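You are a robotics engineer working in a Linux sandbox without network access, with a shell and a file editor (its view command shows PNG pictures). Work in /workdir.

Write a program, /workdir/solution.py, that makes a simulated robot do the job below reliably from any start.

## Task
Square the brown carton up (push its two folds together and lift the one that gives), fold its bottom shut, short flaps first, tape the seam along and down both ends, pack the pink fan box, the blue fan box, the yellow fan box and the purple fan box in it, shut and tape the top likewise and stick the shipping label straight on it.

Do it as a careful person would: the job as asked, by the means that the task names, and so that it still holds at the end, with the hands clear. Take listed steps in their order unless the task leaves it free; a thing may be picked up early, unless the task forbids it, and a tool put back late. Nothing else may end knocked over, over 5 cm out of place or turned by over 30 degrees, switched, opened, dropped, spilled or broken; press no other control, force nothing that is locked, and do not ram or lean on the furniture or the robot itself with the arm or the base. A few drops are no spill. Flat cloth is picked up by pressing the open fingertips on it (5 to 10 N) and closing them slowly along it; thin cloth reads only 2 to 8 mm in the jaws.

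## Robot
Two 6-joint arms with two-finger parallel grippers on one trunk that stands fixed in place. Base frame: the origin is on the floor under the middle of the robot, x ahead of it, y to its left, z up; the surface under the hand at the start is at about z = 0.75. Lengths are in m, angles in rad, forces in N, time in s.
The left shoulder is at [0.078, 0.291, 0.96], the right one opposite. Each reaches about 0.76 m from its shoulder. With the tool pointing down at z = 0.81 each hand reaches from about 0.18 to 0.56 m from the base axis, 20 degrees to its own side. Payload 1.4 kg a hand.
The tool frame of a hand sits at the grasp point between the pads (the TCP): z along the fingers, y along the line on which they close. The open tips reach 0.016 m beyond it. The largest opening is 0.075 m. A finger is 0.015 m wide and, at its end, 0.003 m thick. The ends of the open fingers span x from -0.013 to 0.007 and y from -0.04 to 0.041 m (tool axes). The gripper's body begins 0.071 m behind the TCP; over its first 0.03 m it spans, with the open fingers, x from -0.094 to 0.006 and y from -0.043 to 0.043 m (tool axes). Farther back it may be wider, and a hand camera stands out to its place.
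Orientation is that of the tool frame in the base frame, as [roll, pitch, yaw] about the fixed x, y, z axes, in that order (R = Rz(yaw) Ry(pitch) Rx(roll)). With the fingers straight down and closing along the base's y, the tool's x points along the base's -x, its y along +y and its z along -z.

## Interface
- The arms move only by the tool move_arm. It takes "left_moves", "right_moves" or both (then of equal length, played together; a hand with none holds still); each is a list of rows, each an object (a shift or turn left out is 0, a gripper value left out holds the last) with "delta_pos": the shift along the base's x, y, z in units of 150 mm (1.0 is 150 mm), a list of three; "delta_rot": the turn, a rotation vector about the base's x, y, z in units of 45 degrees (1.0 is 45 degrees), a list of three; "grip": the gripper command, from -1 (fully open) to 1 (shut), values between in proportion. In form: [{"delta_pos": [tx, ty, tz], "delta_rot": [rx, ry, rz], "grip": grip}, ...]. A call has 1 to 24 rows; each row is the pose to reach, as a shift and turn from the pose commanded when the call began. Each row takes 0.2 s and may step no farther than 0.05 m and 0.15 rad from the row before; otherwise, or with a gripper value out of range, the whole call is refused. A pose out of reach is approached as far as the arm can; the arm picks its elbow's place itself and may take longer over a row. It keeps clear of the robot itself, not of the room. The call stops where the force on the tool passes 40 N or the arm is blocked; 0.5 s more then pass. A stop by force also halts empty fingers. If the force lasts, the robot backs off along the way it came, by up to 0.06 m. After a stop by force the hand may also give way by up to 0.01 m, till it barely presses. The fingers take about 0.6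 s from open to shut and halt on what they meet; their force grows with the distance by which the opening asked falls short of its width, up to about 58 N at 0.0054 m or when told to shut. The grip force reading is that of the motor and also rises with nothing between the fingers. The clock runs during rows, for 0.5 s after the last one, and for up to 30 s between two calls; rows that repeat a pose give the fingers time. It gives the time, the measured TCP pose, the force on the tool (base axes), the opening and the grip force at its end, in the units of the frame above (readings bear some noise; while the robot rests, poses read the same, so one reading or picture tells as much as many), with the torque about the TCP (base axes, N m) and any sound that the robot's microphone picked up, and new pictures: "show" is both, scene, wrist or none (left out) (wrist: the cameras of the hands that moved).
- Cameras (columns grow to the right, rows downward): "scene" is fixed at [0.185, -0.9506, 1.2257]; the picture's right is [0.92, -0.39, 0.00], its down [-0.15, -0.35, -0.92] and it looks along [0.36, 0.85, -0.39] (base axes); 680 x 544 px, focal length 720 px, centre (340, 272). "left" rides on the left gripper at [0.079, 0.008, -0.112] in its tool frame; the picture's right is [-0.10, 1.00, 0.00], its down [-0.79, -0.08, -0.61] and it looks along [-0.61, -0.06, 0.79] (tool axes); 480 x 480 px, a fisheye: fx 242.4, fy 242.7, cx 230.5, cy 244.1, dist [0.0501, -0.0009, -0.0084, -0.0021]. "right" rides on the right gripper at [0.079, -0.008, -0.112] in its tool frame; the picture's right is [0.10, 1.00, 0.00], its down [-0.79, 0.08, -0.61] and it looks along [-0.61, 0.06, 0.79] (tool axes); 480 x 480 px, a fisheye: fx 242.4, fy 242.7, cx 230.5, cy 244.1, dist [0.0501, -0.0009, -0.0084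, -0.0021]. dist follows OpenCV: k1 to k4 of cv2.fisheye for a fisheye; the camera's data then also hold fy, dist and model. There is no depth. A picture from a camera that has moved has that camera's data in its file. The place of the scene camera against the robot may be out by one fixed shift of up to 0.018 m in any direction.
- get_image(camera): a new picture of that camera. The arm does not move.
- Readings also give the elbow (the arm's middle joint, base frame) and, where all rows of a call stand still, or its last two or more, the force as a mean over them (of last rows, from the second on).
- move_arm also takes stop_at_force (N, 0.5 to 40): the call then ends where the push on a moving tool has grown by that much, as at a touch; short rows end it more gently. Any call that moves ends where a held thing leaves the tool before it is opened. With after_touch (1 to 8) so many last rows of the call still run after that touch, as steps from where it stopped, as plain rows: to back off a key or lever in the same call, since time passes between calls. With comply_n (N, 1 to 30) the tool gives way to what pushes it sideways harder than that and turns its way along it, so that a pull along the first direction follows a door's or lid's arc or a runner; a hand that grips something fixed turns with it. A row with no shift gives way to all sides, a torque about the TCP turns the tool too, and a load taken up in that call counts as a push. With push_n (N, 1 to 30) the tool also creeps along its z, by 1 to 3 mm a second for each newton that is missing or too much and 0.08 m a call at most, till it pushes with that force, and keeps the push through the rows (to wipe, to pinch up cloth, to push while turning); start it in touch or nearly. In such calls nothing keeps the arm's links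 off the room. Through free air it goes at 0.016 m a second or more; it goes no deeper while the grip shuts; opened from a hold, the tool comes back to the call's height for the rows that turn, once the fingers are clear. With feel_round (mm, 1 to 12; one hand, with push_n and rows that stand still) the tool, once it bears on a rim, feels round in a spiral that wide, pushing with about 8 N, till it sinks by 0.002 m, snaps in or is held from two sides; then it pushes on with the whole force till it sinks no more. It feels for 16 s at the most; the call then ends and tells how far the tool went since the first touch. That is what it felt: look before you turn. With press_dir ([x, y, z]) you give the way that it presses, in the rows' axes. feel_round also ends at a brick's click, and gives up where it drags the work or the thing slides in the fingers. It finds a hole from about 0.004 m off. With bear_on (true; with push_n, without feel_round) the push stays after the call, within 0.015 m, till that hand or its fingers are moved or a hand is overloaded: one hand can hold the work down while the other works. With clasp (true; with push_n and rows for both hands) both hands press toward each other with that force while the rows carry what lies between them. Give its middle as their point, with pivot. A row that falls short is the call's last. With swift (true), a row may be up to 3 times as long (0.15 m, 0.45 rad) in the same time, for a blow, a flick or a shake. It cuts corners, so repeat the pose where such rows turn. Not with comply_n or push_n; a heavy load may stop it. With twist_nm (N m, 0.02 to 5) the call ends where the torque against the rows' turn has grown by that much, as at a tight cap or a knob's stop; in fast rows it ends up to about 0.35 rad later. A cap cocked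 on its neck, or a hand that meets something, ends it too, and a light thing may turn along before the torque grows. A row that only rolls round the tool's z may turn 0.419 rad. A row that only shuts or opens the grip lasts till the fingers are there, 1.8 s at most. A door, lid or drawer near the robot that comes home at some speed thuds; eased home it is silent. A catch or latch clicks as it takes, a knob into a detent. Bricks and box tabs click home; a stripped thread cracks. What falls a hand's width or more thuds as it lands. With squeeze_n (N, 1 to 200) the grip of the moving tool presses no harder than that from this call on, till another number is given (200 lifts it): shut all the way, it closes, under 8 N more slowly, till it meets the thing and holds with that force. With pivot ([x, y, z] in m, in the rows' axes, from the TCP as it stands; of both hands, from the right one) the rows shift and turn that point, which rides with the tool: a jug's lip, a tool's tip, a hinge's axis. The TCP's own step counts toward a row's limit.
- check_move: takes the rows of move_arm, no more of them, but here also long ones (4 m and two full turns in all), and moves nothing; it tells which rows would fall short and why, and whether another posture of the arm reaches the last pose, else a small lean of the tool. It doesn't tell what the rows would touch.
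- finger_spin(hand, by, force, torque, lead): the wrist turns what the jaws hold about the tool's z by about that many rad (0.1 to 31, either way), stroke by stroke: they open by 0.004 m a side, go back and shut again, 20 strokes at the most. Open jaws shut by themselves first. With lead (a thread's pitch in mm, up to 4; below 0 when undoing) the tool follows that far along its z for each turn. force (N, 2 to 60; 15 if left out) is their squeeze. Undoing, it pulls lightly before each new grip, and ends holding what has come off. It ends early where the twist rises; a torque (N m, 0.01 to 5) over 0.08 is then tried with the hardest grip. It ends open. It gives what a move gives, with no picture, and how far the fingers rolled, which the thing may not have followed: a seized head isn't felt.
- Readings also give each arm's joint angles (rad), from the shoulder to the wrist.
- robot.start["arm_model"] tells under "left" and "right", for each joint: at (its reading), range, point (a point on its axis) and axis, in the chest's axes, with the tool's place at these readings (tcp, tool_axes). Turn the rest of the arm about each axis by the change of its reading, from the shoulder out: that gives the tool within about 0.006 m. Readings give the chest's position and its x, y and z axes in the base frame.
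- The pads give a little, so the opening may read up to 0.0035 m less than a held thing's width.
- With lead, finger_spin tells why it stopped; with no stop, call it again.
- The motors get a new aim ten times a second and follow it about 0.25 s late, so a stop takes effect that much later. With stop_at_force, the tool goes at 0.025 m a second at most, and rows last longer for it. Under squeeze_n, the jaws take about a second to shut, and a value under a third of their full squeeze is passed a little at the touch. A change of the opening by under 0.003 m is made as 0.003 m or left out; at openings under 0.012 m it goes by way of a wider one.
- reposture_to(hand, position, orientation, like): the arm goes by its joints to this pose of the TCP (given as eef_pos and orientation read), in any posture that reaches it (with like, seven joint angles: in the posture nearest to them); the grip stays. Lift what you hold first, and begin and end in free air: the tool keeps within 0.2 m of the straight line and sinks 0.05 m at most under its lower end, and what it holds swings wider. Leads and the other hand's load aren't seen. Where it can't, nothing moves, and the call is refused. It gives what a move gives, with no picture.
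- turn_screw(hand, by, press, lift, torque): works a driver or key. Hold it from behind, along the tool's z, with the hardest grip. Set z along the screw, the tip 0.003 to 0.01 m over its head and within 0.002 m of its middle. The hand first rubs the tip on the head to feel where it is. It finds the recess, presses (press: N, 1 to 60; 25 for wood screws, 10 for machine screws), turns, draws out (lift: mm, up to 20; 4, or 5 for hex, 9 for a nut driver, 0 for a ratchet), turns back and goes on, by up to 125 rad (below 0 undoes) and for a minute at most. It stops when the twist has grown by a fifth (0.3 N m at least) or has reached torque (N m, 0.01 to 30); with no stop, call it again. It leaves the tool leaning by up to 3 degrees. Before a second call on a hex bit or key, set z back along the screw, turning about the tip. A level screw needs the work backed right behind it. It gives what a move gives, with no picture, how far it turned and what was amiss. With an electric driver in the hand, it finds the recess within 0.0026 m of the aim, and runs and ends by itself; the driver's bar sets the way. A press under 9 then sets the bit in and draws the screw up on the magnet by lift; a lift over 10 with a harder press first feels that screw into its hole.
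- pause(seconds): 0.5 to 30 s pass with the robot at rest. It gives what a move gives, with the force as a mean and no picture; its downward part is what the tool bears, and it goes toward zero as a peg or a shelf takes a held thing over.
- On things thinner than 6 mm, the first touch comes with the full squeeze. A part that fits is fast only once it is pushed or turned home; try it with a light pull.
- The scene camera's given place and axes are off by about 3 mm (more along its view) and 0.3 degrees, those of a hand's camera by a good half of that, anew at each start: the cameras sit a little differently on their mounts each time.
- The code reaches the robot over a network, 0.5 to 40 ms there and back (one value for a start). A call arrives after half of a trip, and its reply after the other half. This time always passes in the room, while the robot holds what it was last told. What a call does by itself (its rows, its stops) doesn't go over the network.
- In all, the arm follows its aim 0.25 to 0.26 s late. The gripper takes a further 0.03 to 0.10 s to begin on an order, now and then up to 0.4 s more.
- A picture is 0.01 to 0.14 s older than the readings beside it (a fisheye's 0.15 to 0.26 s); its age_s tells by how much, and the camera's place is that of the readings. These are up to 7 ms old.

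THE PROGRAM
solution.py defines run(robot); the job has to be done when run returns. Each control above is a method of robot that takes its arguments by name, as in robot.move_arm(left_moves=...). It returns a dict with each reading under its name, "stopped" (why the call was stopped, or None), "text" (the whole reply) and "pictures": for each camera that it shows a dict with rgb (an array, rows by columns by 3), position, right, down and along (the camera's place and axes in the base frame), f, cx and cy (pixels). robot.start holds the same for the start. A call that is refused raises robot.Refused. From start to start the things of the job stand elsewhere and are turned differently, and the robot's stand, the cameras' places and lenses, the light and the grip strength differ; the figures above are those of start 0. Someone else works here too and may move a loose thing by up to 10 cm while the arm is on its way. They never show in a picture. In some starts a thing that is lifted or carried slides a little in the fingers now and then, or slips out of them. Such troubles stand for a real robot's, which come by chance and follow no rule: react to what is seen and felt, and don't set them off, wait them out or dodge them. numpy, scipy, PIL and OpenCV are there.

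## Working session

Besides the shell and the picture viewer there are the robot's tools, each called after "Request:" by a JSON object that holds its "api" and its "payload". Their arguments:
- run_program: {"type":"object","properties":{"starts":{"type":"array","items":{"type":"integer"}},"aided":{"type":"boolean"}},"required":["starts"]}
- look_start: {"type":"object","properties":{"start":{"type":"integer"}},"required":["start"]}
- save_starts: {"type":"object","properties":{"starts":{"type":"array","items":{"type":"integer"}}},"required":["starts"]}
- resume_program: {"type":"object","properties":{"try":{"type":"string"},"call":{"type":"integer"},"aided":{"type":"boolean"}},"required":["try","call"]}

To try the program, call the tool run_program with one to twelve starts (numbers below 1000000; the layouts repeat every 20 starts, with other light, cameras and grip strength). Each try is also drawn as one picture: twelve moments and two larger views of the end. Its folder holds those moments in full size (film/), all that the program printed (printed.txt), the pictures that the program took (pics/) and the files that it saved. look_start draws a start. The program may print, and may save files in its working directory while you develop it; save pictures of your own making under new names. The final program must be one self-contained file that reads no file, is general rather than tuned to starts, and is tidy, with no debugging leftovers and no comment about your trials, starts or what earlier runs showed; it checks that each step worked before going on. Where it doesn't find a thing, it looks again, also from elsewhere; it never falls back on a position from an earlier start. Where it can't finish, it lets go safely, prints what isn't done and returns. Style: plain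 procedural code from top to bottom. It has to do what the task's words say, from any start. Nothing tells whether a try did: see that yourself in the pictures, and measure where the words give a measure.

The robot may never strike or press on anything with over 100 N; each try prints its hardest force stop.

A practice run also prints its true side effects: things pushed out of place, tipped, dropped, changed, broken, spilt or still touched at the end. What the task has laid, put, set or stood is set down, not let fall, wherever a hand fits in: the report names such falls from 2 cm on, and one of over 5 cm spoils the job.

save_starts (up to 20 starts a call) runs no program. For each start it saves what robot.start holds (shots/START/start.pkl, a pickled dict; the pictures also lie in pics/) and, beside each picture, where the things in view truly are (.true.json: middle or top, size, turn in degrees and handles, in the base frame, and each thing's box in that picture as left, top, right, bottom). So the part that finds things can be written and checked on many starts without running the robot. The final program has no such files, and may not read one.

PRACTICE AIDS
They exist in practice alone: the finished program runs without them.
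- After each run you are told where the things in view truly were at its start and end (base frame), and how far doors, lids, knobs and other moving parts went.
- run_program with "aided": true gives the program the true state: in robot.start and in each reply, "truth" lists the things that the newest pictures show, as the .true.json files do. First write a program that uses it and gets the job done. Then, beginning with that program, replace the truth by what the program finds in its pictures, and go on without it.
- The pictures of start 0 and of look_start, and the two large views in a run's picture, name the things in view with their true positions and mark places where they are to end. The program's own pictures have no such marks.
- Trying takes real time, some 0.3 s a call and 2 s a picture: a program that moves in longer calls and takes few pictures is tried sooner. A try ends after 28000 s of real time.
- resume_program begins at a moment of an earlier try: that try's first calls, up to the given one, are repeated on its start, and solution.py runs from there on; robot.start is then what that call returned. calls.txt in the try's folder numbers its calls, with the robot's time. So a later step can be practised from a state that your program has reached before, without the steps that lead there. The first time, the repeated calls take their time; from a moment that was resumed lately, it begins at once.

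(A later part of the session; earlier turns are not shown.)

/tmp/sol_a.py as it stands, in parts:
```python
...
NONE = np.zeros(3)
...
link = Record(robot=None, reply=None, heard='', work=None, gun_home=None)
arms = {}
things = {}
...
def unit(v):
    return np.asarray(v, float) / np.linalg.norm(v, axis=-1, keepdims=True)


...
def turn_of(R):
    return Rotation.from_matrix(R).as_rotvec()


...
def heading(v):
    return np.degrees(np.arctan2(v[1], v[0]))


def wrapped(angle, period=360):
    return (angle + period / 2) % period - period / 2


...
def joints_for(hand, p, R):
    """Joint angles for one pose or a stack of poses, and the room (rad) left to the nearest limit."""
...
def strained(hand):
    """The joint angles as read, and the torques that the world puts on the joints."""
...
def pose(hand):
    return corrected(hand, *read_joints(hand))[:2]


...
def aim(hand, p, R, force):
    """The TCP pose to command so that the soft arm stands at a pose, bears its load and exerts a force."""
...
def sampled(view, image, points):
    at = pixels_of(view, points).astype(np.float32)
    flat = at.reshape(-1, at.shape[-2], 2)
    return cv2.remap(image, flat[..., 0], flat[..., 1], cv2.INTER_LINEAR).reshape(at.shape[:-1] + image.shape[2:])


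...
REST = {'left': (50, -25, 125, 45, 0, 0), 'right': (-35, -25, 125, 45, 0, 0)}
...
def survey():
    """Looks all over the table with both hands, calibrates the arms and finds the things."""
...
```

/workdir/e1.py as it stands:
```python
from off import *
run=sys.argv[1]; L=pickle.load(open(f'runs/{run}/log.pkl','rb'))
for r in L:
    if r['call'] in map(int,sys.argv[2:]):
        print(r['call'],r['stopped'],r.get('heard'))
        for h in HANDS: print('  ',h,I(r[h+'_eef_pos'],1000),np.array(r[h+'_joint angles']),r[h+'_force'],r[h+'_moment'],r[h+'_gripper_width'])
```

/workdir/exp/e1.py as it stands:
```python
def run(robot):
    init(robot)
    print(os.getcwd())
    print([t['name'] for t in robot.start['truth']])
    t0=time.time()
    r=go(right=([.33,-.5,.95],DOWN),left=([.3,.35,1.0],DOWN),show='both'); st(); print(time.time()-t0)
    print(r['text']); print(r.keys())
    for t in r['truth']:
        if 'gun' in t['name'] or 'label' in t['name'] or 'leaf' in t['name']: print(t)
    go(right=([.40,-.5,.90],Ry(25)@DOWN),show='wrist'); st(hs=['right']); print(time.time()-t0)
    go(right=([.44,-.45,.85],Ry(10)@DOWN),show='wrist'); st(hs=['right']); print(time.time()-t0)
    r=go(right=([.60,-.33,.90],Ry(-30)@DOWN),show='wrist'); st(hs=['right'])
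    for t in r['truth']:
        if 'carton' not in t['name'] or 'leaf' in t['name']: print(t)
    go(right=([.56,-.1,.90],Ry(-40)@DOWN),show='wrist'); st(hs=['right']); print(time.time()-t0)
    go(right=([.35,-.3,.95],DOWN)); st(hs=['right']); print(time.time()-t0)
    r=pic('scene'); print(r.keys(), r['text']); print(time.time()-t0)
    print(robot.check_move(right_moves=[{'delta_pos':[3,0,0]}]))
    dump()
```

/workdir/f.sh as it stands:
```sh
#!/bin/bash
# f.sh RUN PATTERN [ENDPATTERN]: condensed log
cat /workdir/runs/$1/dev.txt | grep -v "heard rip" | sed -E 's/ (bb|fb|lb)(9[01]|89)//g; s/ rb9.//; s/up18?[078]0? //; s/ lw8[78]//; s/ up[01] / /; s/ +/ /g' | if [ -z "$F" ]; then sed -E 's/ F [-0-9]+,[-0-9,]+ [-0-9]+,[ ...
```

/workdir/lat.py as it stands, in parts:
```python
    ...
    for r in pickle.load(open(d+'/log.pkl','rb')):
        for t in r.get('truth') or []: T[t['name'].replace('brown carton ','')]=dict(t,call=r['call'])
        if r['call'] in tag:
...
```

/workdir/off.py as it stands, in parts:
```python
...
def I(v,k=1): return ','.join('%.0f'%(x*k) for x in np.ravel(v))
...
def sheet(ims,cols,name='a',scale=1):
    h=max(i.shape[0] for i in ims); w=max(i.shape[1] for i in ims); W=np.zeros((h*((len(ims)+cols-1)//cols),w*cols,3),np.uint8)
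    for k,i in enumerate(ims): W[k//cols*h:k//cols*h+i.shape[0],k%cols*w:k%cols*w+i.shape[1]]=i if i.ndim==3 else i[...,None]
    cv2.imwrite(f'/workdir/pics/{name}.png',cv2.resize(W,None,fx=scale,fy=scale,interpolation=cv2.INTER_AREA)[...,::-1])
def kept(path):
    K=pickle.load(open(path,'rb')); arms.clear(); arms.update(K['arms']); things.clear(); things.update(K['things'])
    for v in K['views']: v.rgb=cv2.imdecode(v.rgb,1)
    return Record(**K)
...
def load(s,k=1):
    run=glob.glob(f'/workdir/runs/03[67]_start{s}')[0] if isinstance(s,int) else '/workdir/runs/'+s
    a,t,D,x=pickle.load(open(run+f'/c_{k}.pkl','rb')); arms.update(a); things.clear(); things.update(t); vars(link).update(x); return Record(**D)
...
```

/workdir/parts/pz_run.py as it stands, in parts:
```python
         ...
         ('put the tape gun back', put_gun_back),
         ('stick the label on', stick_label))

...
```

```bash
cd /workdir; ls -la --time-style=full-iso runs/072*/dev.txt runs/072*/c_0.pkl | awk '{print substr($7,1,5),$9}' | sort -k2 | paste - -; cat runs/072_start160/printed.txt | tail -8; tail -14 runs/072_start160/calls.txt; sed -n 848,860p runs/072_start161/calls.txt
```

```text
12:51 runs/072_start160/c_0.pkl	14:40 runs/072_start160/dev.txt
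12:51 runs/072_start161/c_0.pkl	14:00 runs/072_start161/dev.txt
12:52 runs/072_start162/c_0.pkl	13:27 runs/072_start162/dev.txt
12:51 runs/072_start163/c_0.pkl	13:36 runs/072_start163/dev.txt
12:51 runs/072_start164/c_0.pkl	13:28 runs/072_start164/dev.txt
12:49 runs/072_start167/c_0.pkl	13:24 runs/072_start167/dev.txt
12:49 runs/072_start169/c_0.pkl	13:08 runs/072_start169/dev.txt
12:49 runs/072_start171/c_0.pkl	13:40 runs/072_start171/dev.txt
12:50 runs/072_start174/c_0.pkl	13:26 runs/072_start174/dev.txt
12:52 runs/072_start176/c_0.pkl	13:32 runs/072_start176/dev.txt
Trouble: the controller broke the call off; the robot may have moved
Trouble: the controller broke the call off; the robot may have moved
848 1687.7 s move_arm
849 1693.5 s move_arm
850 1695.2 s move_arm
851 1696.0 s move_arm
852 1698.1 s move_arm
853 1700.5 s move_arm
854 1701.8 s move_arm
855 1704.5 s move_arm
856 1708.8 s move_arm
857 1709.7 s move_arm
858 1712.2 s move_arm
859 1712.9 s move_arm
860 1713.8 s move_armtail: cannot open 'runs/072_start160/calls.txt' for reading: No such file or directory
```

```bash
cd /workdir; python3 e1.py 072_start161 847 848 849 850 851 855 856 857 858 859 860 861 862 863 | grep -v right | paste - - | cut -c1-170; cat > e5.py <<'E'
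from off import *
for f in sorted(glob.glob('runs/072*/k*_label.pkl')+glob.glob('runs/06[89]*/k*_label.pkl')):
    K=kept(f)
    if K.extra is None or len(K.views)>1: continue
    g=arms['left'].goal; q,room=joints_for('left',*g[:2]); print(f[14:23],q,'%.2f'%room, 'to rest', np.radians(REST['left'])-q)
E
python3 e5.py
```

```text
847 None None	   left 228,500,988 [-0.866 -0.426  0.     2.19   0.78   1.588  0.021] [0.2, 0.6, 0.0] [-0.06, -0.04, -0.03] 0.0019
848 None None	   left 228,500,988 [-0.866 -0.426  0.     2.19   0.78   1.588  0.021] [0.6, -0.4, 0.4] [0.02, 0.01, 0.0] 0.0019
849 None None	   left 453,133,1131 [ 0.33  -0.312  0.     2.215 -0.115  1.136 -1.443] [-1.1, 0.9, -0.4] [0.0, 0.04, 0.01] 0.0019
850 None None	   left 370,-8,1192 [ 0.66  -0.286  0.     2.218 -0.353  1.007 -1.85 ] [1.1, 0.0, 0.4] [-0.04, 0.02, -0.02] 0.0019
851 None None	   left 370,-8,1192 [ 0.658 -0.286  0.     2.218 -0.353  1.007 -1.85 ] [-0.3, 1.0, 0.1] [0.01, 0.02, -0.01] 0.0019
855 None None	   left 370,-8,1193 [ 0.66  -0.284  0.     2.218 -0.353  1.005 -1.85 ] [0.3, 0.1, -0.8] [0.02, -0.01, -0.03] 0.0019
856 None None	   left 457,293,1066 [-0.014 -0.326  0.     2.203  0.143  1.276 -1.018] [-0.5, -0.2, 0.2] [0.03, -0.03, -0.01] 0.0019
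857 None None	   left 457,293,1067 [-0.014 -0.326  0.     2.203  0.143  1.274 -1.023] [0.6, -0.6, -0.7] [0.01, 0.04, -0.03] 0.02
858 None None	   left 450,312,1145 [-0.089 -0.321  0.     1.885  0.464  1.211 -1.054] [-1.3, -0.6, -1.8] [-0.02, 0.0, -0.01] 0.02
859 None None	   left 450,312,1146 [-0.089 -0.321  0.     1.885  0.463  1.211 -1.054] [-1.0, 0.1, -0.8] [-0.03, -0.02, 0.03] 0.02
860 None None	   left 450,312,1146 [-0.089 -0.321  0.     1.885  0.463  1.211 -1.054] [-0.5, -0.1, -0.7] [-0.01, 0.01, 0.01] 0.02
861 None None	   left 450,312,1146 [-0.089 -0.321  0.     1.885  0.463  1.211 -1.054] [-0.7, 0.1, -0.3] [-0.02, 0.01, 0.01] 0.02
862 None None	   left 542,492,1048 [-0.356  0.902  0.     0.264  1.47   1.456 -0.768] [0.5, 0.1, 1.3] [-0.03, 0.0, -0.02] 0.02
863 None None	   left 541,491,1044 [-0.356  0.902  0.     0.278  1.47   1.456 -0.768] [1.7, 0.0, -0.2] [0.05, -0.02, -0.01] 0.02
128/k0820 [-0.762 -0.026  1.697  0.14  -0.013  1.342] 0.72 to rest [ 1.635 -0.41   0.485  0.646  0.013 -1.342]
130/k0719 [-0.693  0.381  1.275  0.898 -0.389 -1.618] 0.44 to rest [ 1.566 -0.817  0.907 -0.113  0.389  1.618]
133/k0777 [-0.677 -0.295  2.215 -0.354 -0.566  1.876] 0.18 to rest [ 1.549 -0.142 -0.033  1.139  0.566 -1.876]
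137/k0860 [-0.762 -0.026  1.697  0.14  -0.013  1.342] 0.72 to rest [ 1.635 -0.41   0.485  0.646  0.013 -1.342]
139/k0726 [-0.677 -0.295  2.215 -0.354 -0.566  1.876] 0.18 to rest [ 1.549 -0.142 -0.033  1.139  0.566 -1.876]
126/k0726 [-0.693  0.381  1.275  0.898 -0.389 -1.618] 0.44 to rest [ 1.566 -0.817  0.907 -0.113  0.389  1.618]
160/k0733 [-0.677 -0.295  2.215 -0.354 -0.566  1.876] 0.18 to rest [ 1.549 -0.142 -0.033  1.139  0.566 -1.876]
161/k0851 [-0.677 -0.295  2.215 -0.354 -0.566  1.876] 0.18 to rest [ 1.549 -0.142 -0.033  1.139  0.566 -1.876]
162/k0743 [-0.677 -0.295  2.215 -0.354 -0.566  1.876] 0.18 to rest [ 1.549 -0.142 -0.033  1.139  0.566 -1.876]
164/k0745 [-0.693  0.381  1.275  0.898 -0.389 -1.618] 0.44 to rest [ 1.566 -0.817  0.907 -0.113  0.389  1.618]
167/k0689 [-0.677 -0.295  2.215 -0.354 -0.566  1.876] 0.18 to rest [ 1.549 -0.142 -0.033  1.139  0.566 -1.876]
174/k0757 [-0.693  0.381  1.275  0.898 -0.389 -1.618] 0.44 to rest [ 1.566 -0.817  0.907 -0.113  0.389  1.618]
176/k0831 [-0.895  0.429  1.191  0.93  -0.148  1.73 ] 0.33 to rest [ 1.768 -0.865  0.991 -0.145  0.148 -1.73 ]
```

```bash
cd /workdir; for d in 072_start160 072_start161 072_start162 072_start164 072_start167 072_start174 072_start176 068_start133 068_start128; do n=$(grep "== 14" runs/$d/dev.txt | tr -d '#' | cut -d' ' -f1); echo -n "$d: "; ls -l --time-style=full-iso runs/$d/k*.pkl | awk -v n=$n '{f=$9; sub(/.*\/k/,"",f); if (substr(f,1,4)+0>=n) printf "%s@%s ", substr(f,2,3), substr($7,1,8)}'; echo; done; ls -l --time-style=full-iso runs/072_start160/printed.txt runs/072_start161/printed.txt; ls -l --time-style=full-iso runs/071_start120/{c_7.pkl,dev.txt} runs/070_start131/{c_7.pkl,dev.txt}
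```

```text
072_start160: 716@13:22:45 720@13:22:58 733@13:23:44 
072_start161: 833@13:26:44 837@13:26:55 851@13:27:44 873@13:48:26 874@13:48:39 876@13:49:04 880@13:49:58 882@13:50:23 898@13:53:50 899@13:54:02 901@13:54:29 905@13:55:39 907@13:56:07 923@14:00:13 924@14:00:29 926@14:00:56 
072_start162: 724@13:24:29 728@13:24:41 743@13:25:32 768@13:27:27 
072_start164: 728@13:23:02 732@13:23:12 745@13:24:01 771@13:27:54 
072_start167: 668@13:21:05 672@13:21:17 689@13:22:05 719@13:24:19 
072_start174: 741@13:23:44 745@13:23:55 757@13:24:36 783@13:26:32 
072_start176: 812@13:29:20 816@13:29:30 831@13:30:20 860@13:32:13 
068_start133: 759@10:57:31 763@10:57:38 777@10:58:10 807@10:59:37 
068_start128: 805@11:00:21 809@11:00:29 820@11:00:58 848@11:03:34 
-rw-r--r-- 1 agent agent 138 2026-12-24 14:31:36.101833218 +0000 runs/072_start160/printed.txt
-rw-r--r-- 1 agent agent 161 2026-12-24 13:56:07.597232884 +0000 runs/072_start161/printed.txt
-rw-r--r-- 1 agent agent 15600 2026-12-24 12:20:27.839287873 +0000 runs/070_start131/c_7.pkl
-rw-r--r-- 1 agent agent  3151 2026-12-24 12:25:00.953478385 +0000 runs/070_start131/dev.txt
-rw-r--r-- 1 agent agent 15392 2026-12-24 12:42:28.297431350 +0000 runs/071_start120/c_7.pkl
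-rw-r--r-- 1 agent agent  2696 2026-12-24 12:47:28.985351049 +0000 runs/071_start120/dev.txt
```

```bash
cd /workdir; rm -f pics/a.png; cat > e5.py <<'E'
from off import *
for run,c0 in (('072_start161',851),('072_start162',743),('072_start164',745)):
    L=pickle.load(open(f'runs/{run}/log.pkl','rb')); print(run)
    for r in L[c0-1:c0+9]:
        t=[t for t in r.get('truth',[]) if t['name']=='shipping label']
        print('  ',r['call'],r['t'],I(r['right_eef_pos'],1000),r['right_gripper_width'],*[I(t[0][k],f) for k,f in (('centre',1e4),('yaw',1),('tilt',1),('foot_top_z',1e4)) if t and k in t[0]])
ims=[]
for f in ('072_start161/k0882','072_start161/k0851','072_start162/k0768','072_start160/k0733'):
    K=kept(glob.glob(f'runs/{f}*')[0]); ims.append(K.views[-1].rgb)
sheet(ims,4,scale=.8)
E
python3 e5.py
```

```text
072_start161
   851 1696.0 355,-107,959 0.0003 4050,-1360,9370 -149 27 9150,9590
   852 1698.1 357,-111,901 0.0003 4070,-1390,8780 -149 27 8560,9010
   853 1700.5 354,-108,871 0.0003 4060,-1420,8630 -149 0 8540,8720
   854 1701.8 353,-108,871 0.0133 4060,-1410,8600 -149 4 8540,8660
   855 1704.5 333,-73,880 0.0133 4060,-1400,8550 -149 1 8540,8560
   856 1708.8 334,-73,880 0.0133 4060,-1400,8550 -149 1 8540,8560
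   857 1709.7 334,-73,880 0.0133 4060,-1400,8550 -149 1 8540,8560
   858 1712.2 334,-73,880 0.0133 4060,-1400,8550 -149 1 8540,8560
   859 1712.9 334,-73,880 0.0133 4060,-1400,8550 -149 1 8540,8560
   860 1713.8 333,-73,880 0.0203 4060,-1400,8550 -149 1 8540,8560
072_start162
   743 1526.7 354,-115,955 0.0003 3980,-1360,9370 -146 26 9160,9590
   744 1528.9 357,-120,896 0.0003 4010,-1400,8780 -146 27 8560,9000
   745 1531.2 354,-118,868 0.0003 4000,-1410,8640 -146 1 8550,8730
   746 1532.6 354,-118,869 0.0134 4000,-1400,8610 -146 0 8540,8670
   747 1535.3 331,-86,876 0.0134 3990,-1390,8550 -146 0 8550,8550
   748 1540.6 332,-86,876 0.0134 3990,-1390,8550 -146 0 8550,8550
   749 1542.4 332,-86,876 0.0134 3990,-1390,8550 -146 0 8550,8550
   750 1548.2 529,46,1083 0.0134 3990,-1390,8550 -146 0 8550,8550
   751 1550.9 430,-183,903 0.0134 3990,-1390,8550 -146 0 8550,8550
   752 1552.0 430,-183,889 0.0134 3990,-1390,8550 -146 0 8550,8550
072_start164
   745 1547.2 334,-163,951 0.0004 3760,-1950,9390 -138 22 9210,9570
   746 1549.6 336,-164,887 0.0004 3790,-1950,8760 -138 23 8580,8940
   747 1551.7 335,-159,864 0.0004 3780,-1940,8630 -137 2 8550,8710
   748 1553.1 336,-159,868 0.0137 3780,-1930,8620 -138 1 8550,8690
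   749 1555.8 307,-132,879 0.0137 3770,-1920,8550 -138 0 8550,8550
   750 1560.8 307,-131,879 0.0137 3770,-1920,8550 -138 0 8550,8550
   751 1565.9 413,-227,904 0.0137 3770,-1920,8550 -138 0 8550,8550
   752 1566.6 416,-228,906 0.0137 3770,-1920,8550 -138 0 8550,8550
   753 1567.3 416,-228,906 0.0137 3770,-1920,8550 -138 0 8550,8550
   754 1568.0 414,-228,901 0.0137 3770,-1920,8550 -138 0 8550,8550
```

View /workdir/pics/a.png

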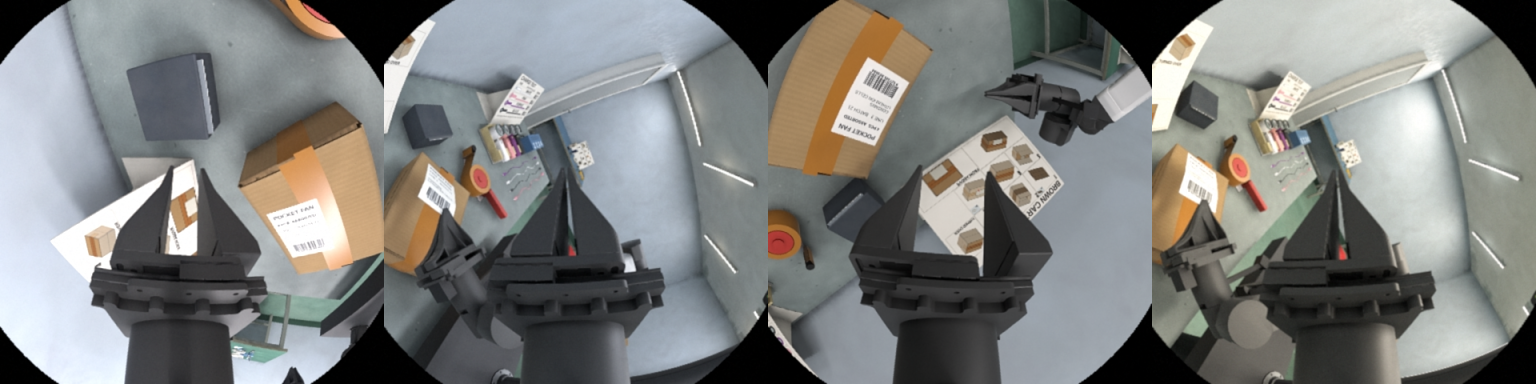

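```bash
cd /workdir; rm -f pics/a.png; cat > e5.py <<'E'
from off import *
best=[]
for f in glob.glob('runs/072_start16[124]/k*survey.pkl')+glob.glob('runs/072_start16[124]/k07[4-9]*_label.pkl'):
    K=kept(f)
    if 'leaflet' not in things: continue
    c,R,h=things['leaflet'].blocks[0]; o=c-R[:,0]*h[0]
    for v in K.views:
        g=o+np.stack(np.meshgrid([0],np.arange(.22,-.22,-.0007),np.arange(.153,-.153,-.0007),indexing='ij'),-1)[0].transpose(1,0,2)@R.T
        best.append((np.linalg.norm(v.at-o),sampled(v,v.rgb,g).astype(np.uint8)))
best.sort(key=lambda b:b[0]); sheet([b[1] for b in best[:2]],2)
for d in sorted(glob.glob('runs/0[5-7]*')):
    try: L=pickle.load(open(d+'/log.pkl','rb'))
    except Exception: continue
    if not L or L[-1].get('step')!='stick_label': continue
    T={}
    for r in L:
        for t in r.get('truth',[]): T[t['name'].replace('brown carton ','')]=t
    try:
        a,b,l=[np.array(T[n]['centre']) for n in ('front top flap','back top flap','shipping label')]; x=unit(b-a)
        if l[2]>.85: print(d[5:],I((l-(a+b)/2)@x,1000),I(wrapped(T['shipping label']['yaw']-heading(x),90)),T['shipping label'].get('foot_top_z'),end=' | ')
    except KeyError: pass
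print(T['shipping label'],T['back top flap'])
E
python3 e5.py
```

```text
065_start20 43 -5 [0.855, 0.855] | 065_start24 36 -6 [0.855, 0.855] | 065_start26 41 -4 [0.855, 0.855] | 065_start29 39 -3 [0.855, 0.855] | 065_start32 -39 -5 [0.855, 0.855] | 066_start102 40 -5 [0.855, 0.855] | 066_start105 -43 -4 [0.854, 0.855] | 066_start107 41 -5 [0.855, 0.855] | 068_start128 35 -5 [0.855, 0.855] | 068_start130 -46 -5 [0.855, 0.855] | 068_start133 40 -3 [0.855, 0.855] | 068_start137 43 -4 [0.855, 0.855] | 068_start139 42 -3 [0.855, 0.855] | 069_start126 -36 -5 [0.855, 0.855] | 072_start161 39 -6 [0.854, 0.856] | 072_start162 40 -6 [0.855, 0.855] | 072_start164 -44 -4 [0.855, 0.855] | 072_start167 39 -5 [0.855, 0.855] | 072_start174 -41 -6 [0.855, 0.855] | 072_start176 38 -4 [0.855, 0.855] | {'name': 'shipping label', 'centre': [0.42, -0.144, 0.855], 'size': [0.076, 0.114, 0.0], 'yaw': 33.0, 'tilt': 0, 'foot_top_z': [0.855, 0.855]} {'name': 'brown carton back top flap', 'centre': [0.423, -0.139, 0.853], 'handles': [[0.394, -0.158, 0.853]], 'moves': 'turns', 'axis': [0.54, -0.84, 0.0], 'pivot': [0.46, -0.116, 0.853], 'now': 90.1, 'shut_open': [90.0, 0.0]}
```

View /workdir/pics/a.png

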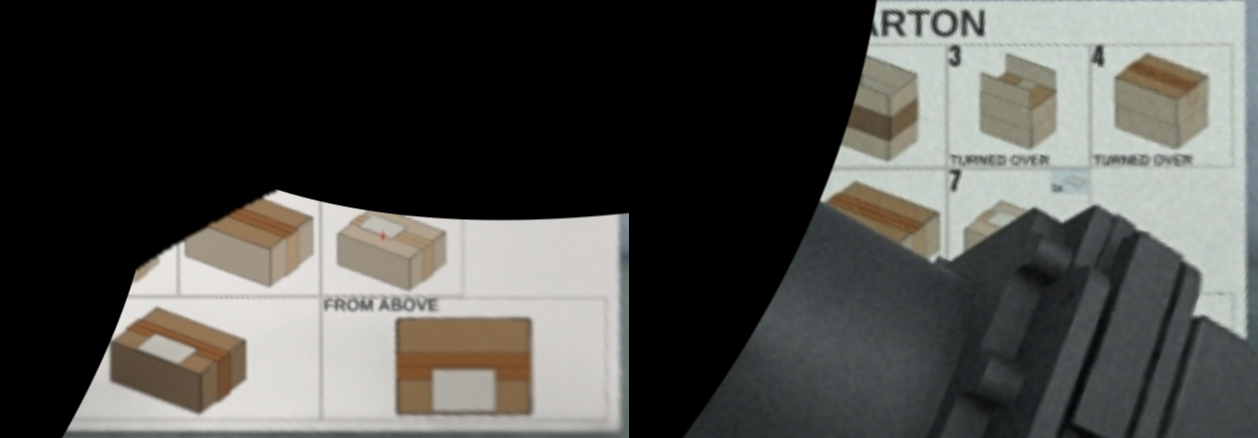

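```bash
cd /workdir; cat > e5.py <<'E'
from off import *
run='072_start171'; L=pickle.load(open(f'runs/{run}/log.pkl','rb'))
for k,r in enumerate(L):
    if r['stopped']:
        f=[f for f in sorted(glob.glob(f'runs/{run}/k*inhand.pkl')) if int(f.split('/k')[-1][:4])<=r['call']][-1]; K=kept(f)
        h='left' if 'left' in r['stopped'] else 'right'; link.reply=r; q=strained(h)[0]; p,R=pose(h); o=''
        if h=='right':
            t,Rt=aim(h,p,R,NONE); arms[h].load=None; t0,R0=aim(h,p,R,NONE); o=I(t-t0,1000)+' rot %.2f'%np.linalg.norm(turn_of(Rt@R0.T))
        print(r['call'],r['stopped'][11:50],I(r[h+'_eef_pos'],1000),q,r[h+'_force'],o,'moved',I(np.array(r[h+'_eef_pos'])-L[k-1].get(h+'_eef_pos',NONE),1000))
E
python3 e5.py; F=1 W=170 ./f.sh 072_start171 '== 7' 'TROUBLE' | head -24
```

```text
256 row 24 (right hand): the arm was blocke 446,-214,1164 [ 0.042 -0.363  2.009  0.133  0.559 -0.513] [-0.4, -1.0, -0.3] 2,0,43 rot 0.16 moved -55,60,28
277 row 24 (right hand): the arm was blocke 482,-127,1282 [ 0.52  -0.19   1.878 -0.428 -0.473  0.429] [-0.2, 0.6, -3.9] -16,-8,53 rot 0.19 moved 271,-137,127
279 row 1 (right hand): the arm was blocked 490,-128,1252 [ 0.509 -0.173  1.894 -0.361 -0.474  0.42 ] [-0.1, 0.2, -2.7] -12,-6,53 rot 0.18 moved 8,-2,-31
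360 row 24 (right hand): the arm was blocke 450,-216,1164 [ 0.041 -0.352  2.003  0.125  0.545 -0.518] [-0.9, -0.4, -1.0] 2,0,43 rot 0.16 moved -52,59,26
362 row 22 (left hand): the arm was blocked 387,-129,956 [-0.915  0.643  1.154  0.702  0.003 -0.064] [-0.1, -0.4, -0.4]  moved 3,-3,2
563 row 13 (left hand): the held thing left 313,95,862 [-0.531  0.416  1.819  0.96  -0.063 -1.055] [1.5, -1.2, 0.4]  moved -37,-267,5
812 row 24 (right hand): the arm was blocke 428,-58,1293 [ 0.775 -0.176  2.02  -0.834 -0.62   0.345] [0.7, 0.2, -3.5] -18,-14,49 rot 0.19 moved 127,-8,-55
814 row 1 (right hand): the arm was blocked 439,-54,1259 [ 0.768 -0.157  2.039 -0.76  -0.629  0.325] [0.5, 0.3, -3.3] -15,-11,50 rot 0.19 moved 11,4,-33
819 row 7 (right hand): the arm was blocked 432,-68,1293 [ 0.764 -0.165  2.034 -0.896 -0.665  0.379] [0.8, 0.2, -2.0] -19,-14,48 rot 0.19 moved 4,-6,-5
899 row 24 (right hand): the arm was blocke 445,-220,1081 [ 0.027 -0.367  2.333 -0.182  0.545 -0.46 ] [-0.4, -0.1, -1.5] 7,1,42 rot 0.16 moved -54,66,24
919 row 24 (right hand): the arm was blocke 522,-133,1183 [ 0.44  -0.077  1.924 -0.284 -0.448  0.731] [0.1, -0.2, -4.5] -4,-1,55 rot 0.18 moved 285,-154,78
921 row 1 (right hand): the arm was blocked 520,-131,1144 [ 0.444 -0.058  1.943 -0.197 -0.442  0.715] [0.3, -0.3, -3.1] 1,1,51 rot 0.17 moved -2,2,-39
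1016 row 24 (right hand): the arm was blocke 427,-56,1296 [ 0.783 -0.174  2.005 -0.823 -0.626  0.345] [0.4, -1.0, -3.4] -19,-14,49 rot 0.19 moved 126,-5,-53
1018 row 1 (right hand): the arm was blocked 437,-51,1264 [ 0.777 -0.158  2.024 -0.746 -0.633  0.338] [-0.2, 1.0, -2.5] -15,-11,50 rot 0.19 moved 10,5,-32
1023 row 6 (right hand): the arm was blocked 427,-59,1300 [ 0.777 -0.17   2.019 -0.878 -0.641  0.402] [1.2, 0.3, -2.4] -20,-15,48 rot 0.19 moved 2,-0,-5
1025 row 14 (right hand): the arm was blocke 421,-57,1337 [ 0.811 -0.185  1.779 -0.511 -0.689  0.356] [0.9, -0.9, -4.2] -17,-14,47 rot 0.19 moved -6,2,37
1028 row 1 (right hand): the arm was blocked 430,-47,1297 [ 0.814 -0.166  1.804 -0.414 -0.693  0.343] [-0.3, -0.7, -3.5] -13,-11,48 rot 0.18 moved 9,10,-40
#230 == 7 seal t=493
#238 seen 393,-159,887 y41 s87 90,90,90,90 0.98 C 401,-162,886 y41/0 lb93 rb100 F 2,1,15 -1,1,-1
#242 again gun 1 0.77 -3,-5,0
#244 pick gun -0,-1,0 -0,-0,1 38
#251 lean 14 13,-3,0 0.94 h-1,8,-5
#252 -145,-52,87,0,0 h-1,9,-5 d10,-5,3 d-1,1,2 C 400,-162,886 y41/0 lb93 rb100 F 0,1,15 -0,-0,-3
#253 -136,-52,87,0,0 h-0,10,-4 d11,-5,3 d-0,0,1 C 400,-162,886 y41/0 lb93 rb100 F 2,1,15 2,0,-4
#254 -136,-52,87,6,0 h-1,8,-4 d11,-5,3 d-1,1,1 C 400,-162,886 y41/0 lb93 rb100 F 1,2,16 5,-5,-4
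#255 -136,-12,87,6,-0 h-2,8,-4 d11,-5,3 d-1,1,-4 C 400,-162,886 y41/0 lb93 rb100 F 2,1,16 2,-5,-6
#256 STOP stopped in row 24 (right hand): the arm was blocked; the commanded pose is now the measured one
#258 -112,12,70,0,3 h-1,6,-5 d10,-5,3 d-1,-1,-2 C 404,-164,886 y41/0 lb93 rb100 F 1,1,16 0,-0,-3
#259 -102,12,73,0,9 h1,7,-5 d11,-6,3 d-3,0,-5 C 403,-164,886 y41/0 lb93 rb100 F 2,1,16 0,0,2
#259 hold ('10', -140, 60, 30, '85') 35
#260 off d0,2,-10 d-3,1,-5 C 403,-164,886 y41/0 lb93 rb100 F 1,-1,2 0,0,3
#266 116,12,38,0,7 h3,3,-2 d-4,1,1 d1,5,-4 C 404,-164,886 y41/0 lb93 rb100 F 1,-1,14 0,0,-3
#267 140,-20,36,0,0 h3,1,-1 d-3,2,1 d2,-3,15 C 404,-164,886 y41/0 lb92 rb100 F -0,0,14 1,-1,-5
#268 136,-20,36,0,0 h3,0,-1 d-3,1,1 d2,0,14 C 404,-164,886 y41/0 lb92 rb100 F -0,0,15 -0,1,-4
#269 heard snap
#269 136,-20,36,-6,0 h4,1,-3 d-5,1,1 d-7,-32,8 C 404,-164,886 y41/0 lb92 rb100 F -0,-0,15 0,1,-4
#270 TROUBLE the gun is off its way seal:1880 tape_seam:1836 roll_on_end:1792 roll:1781
```

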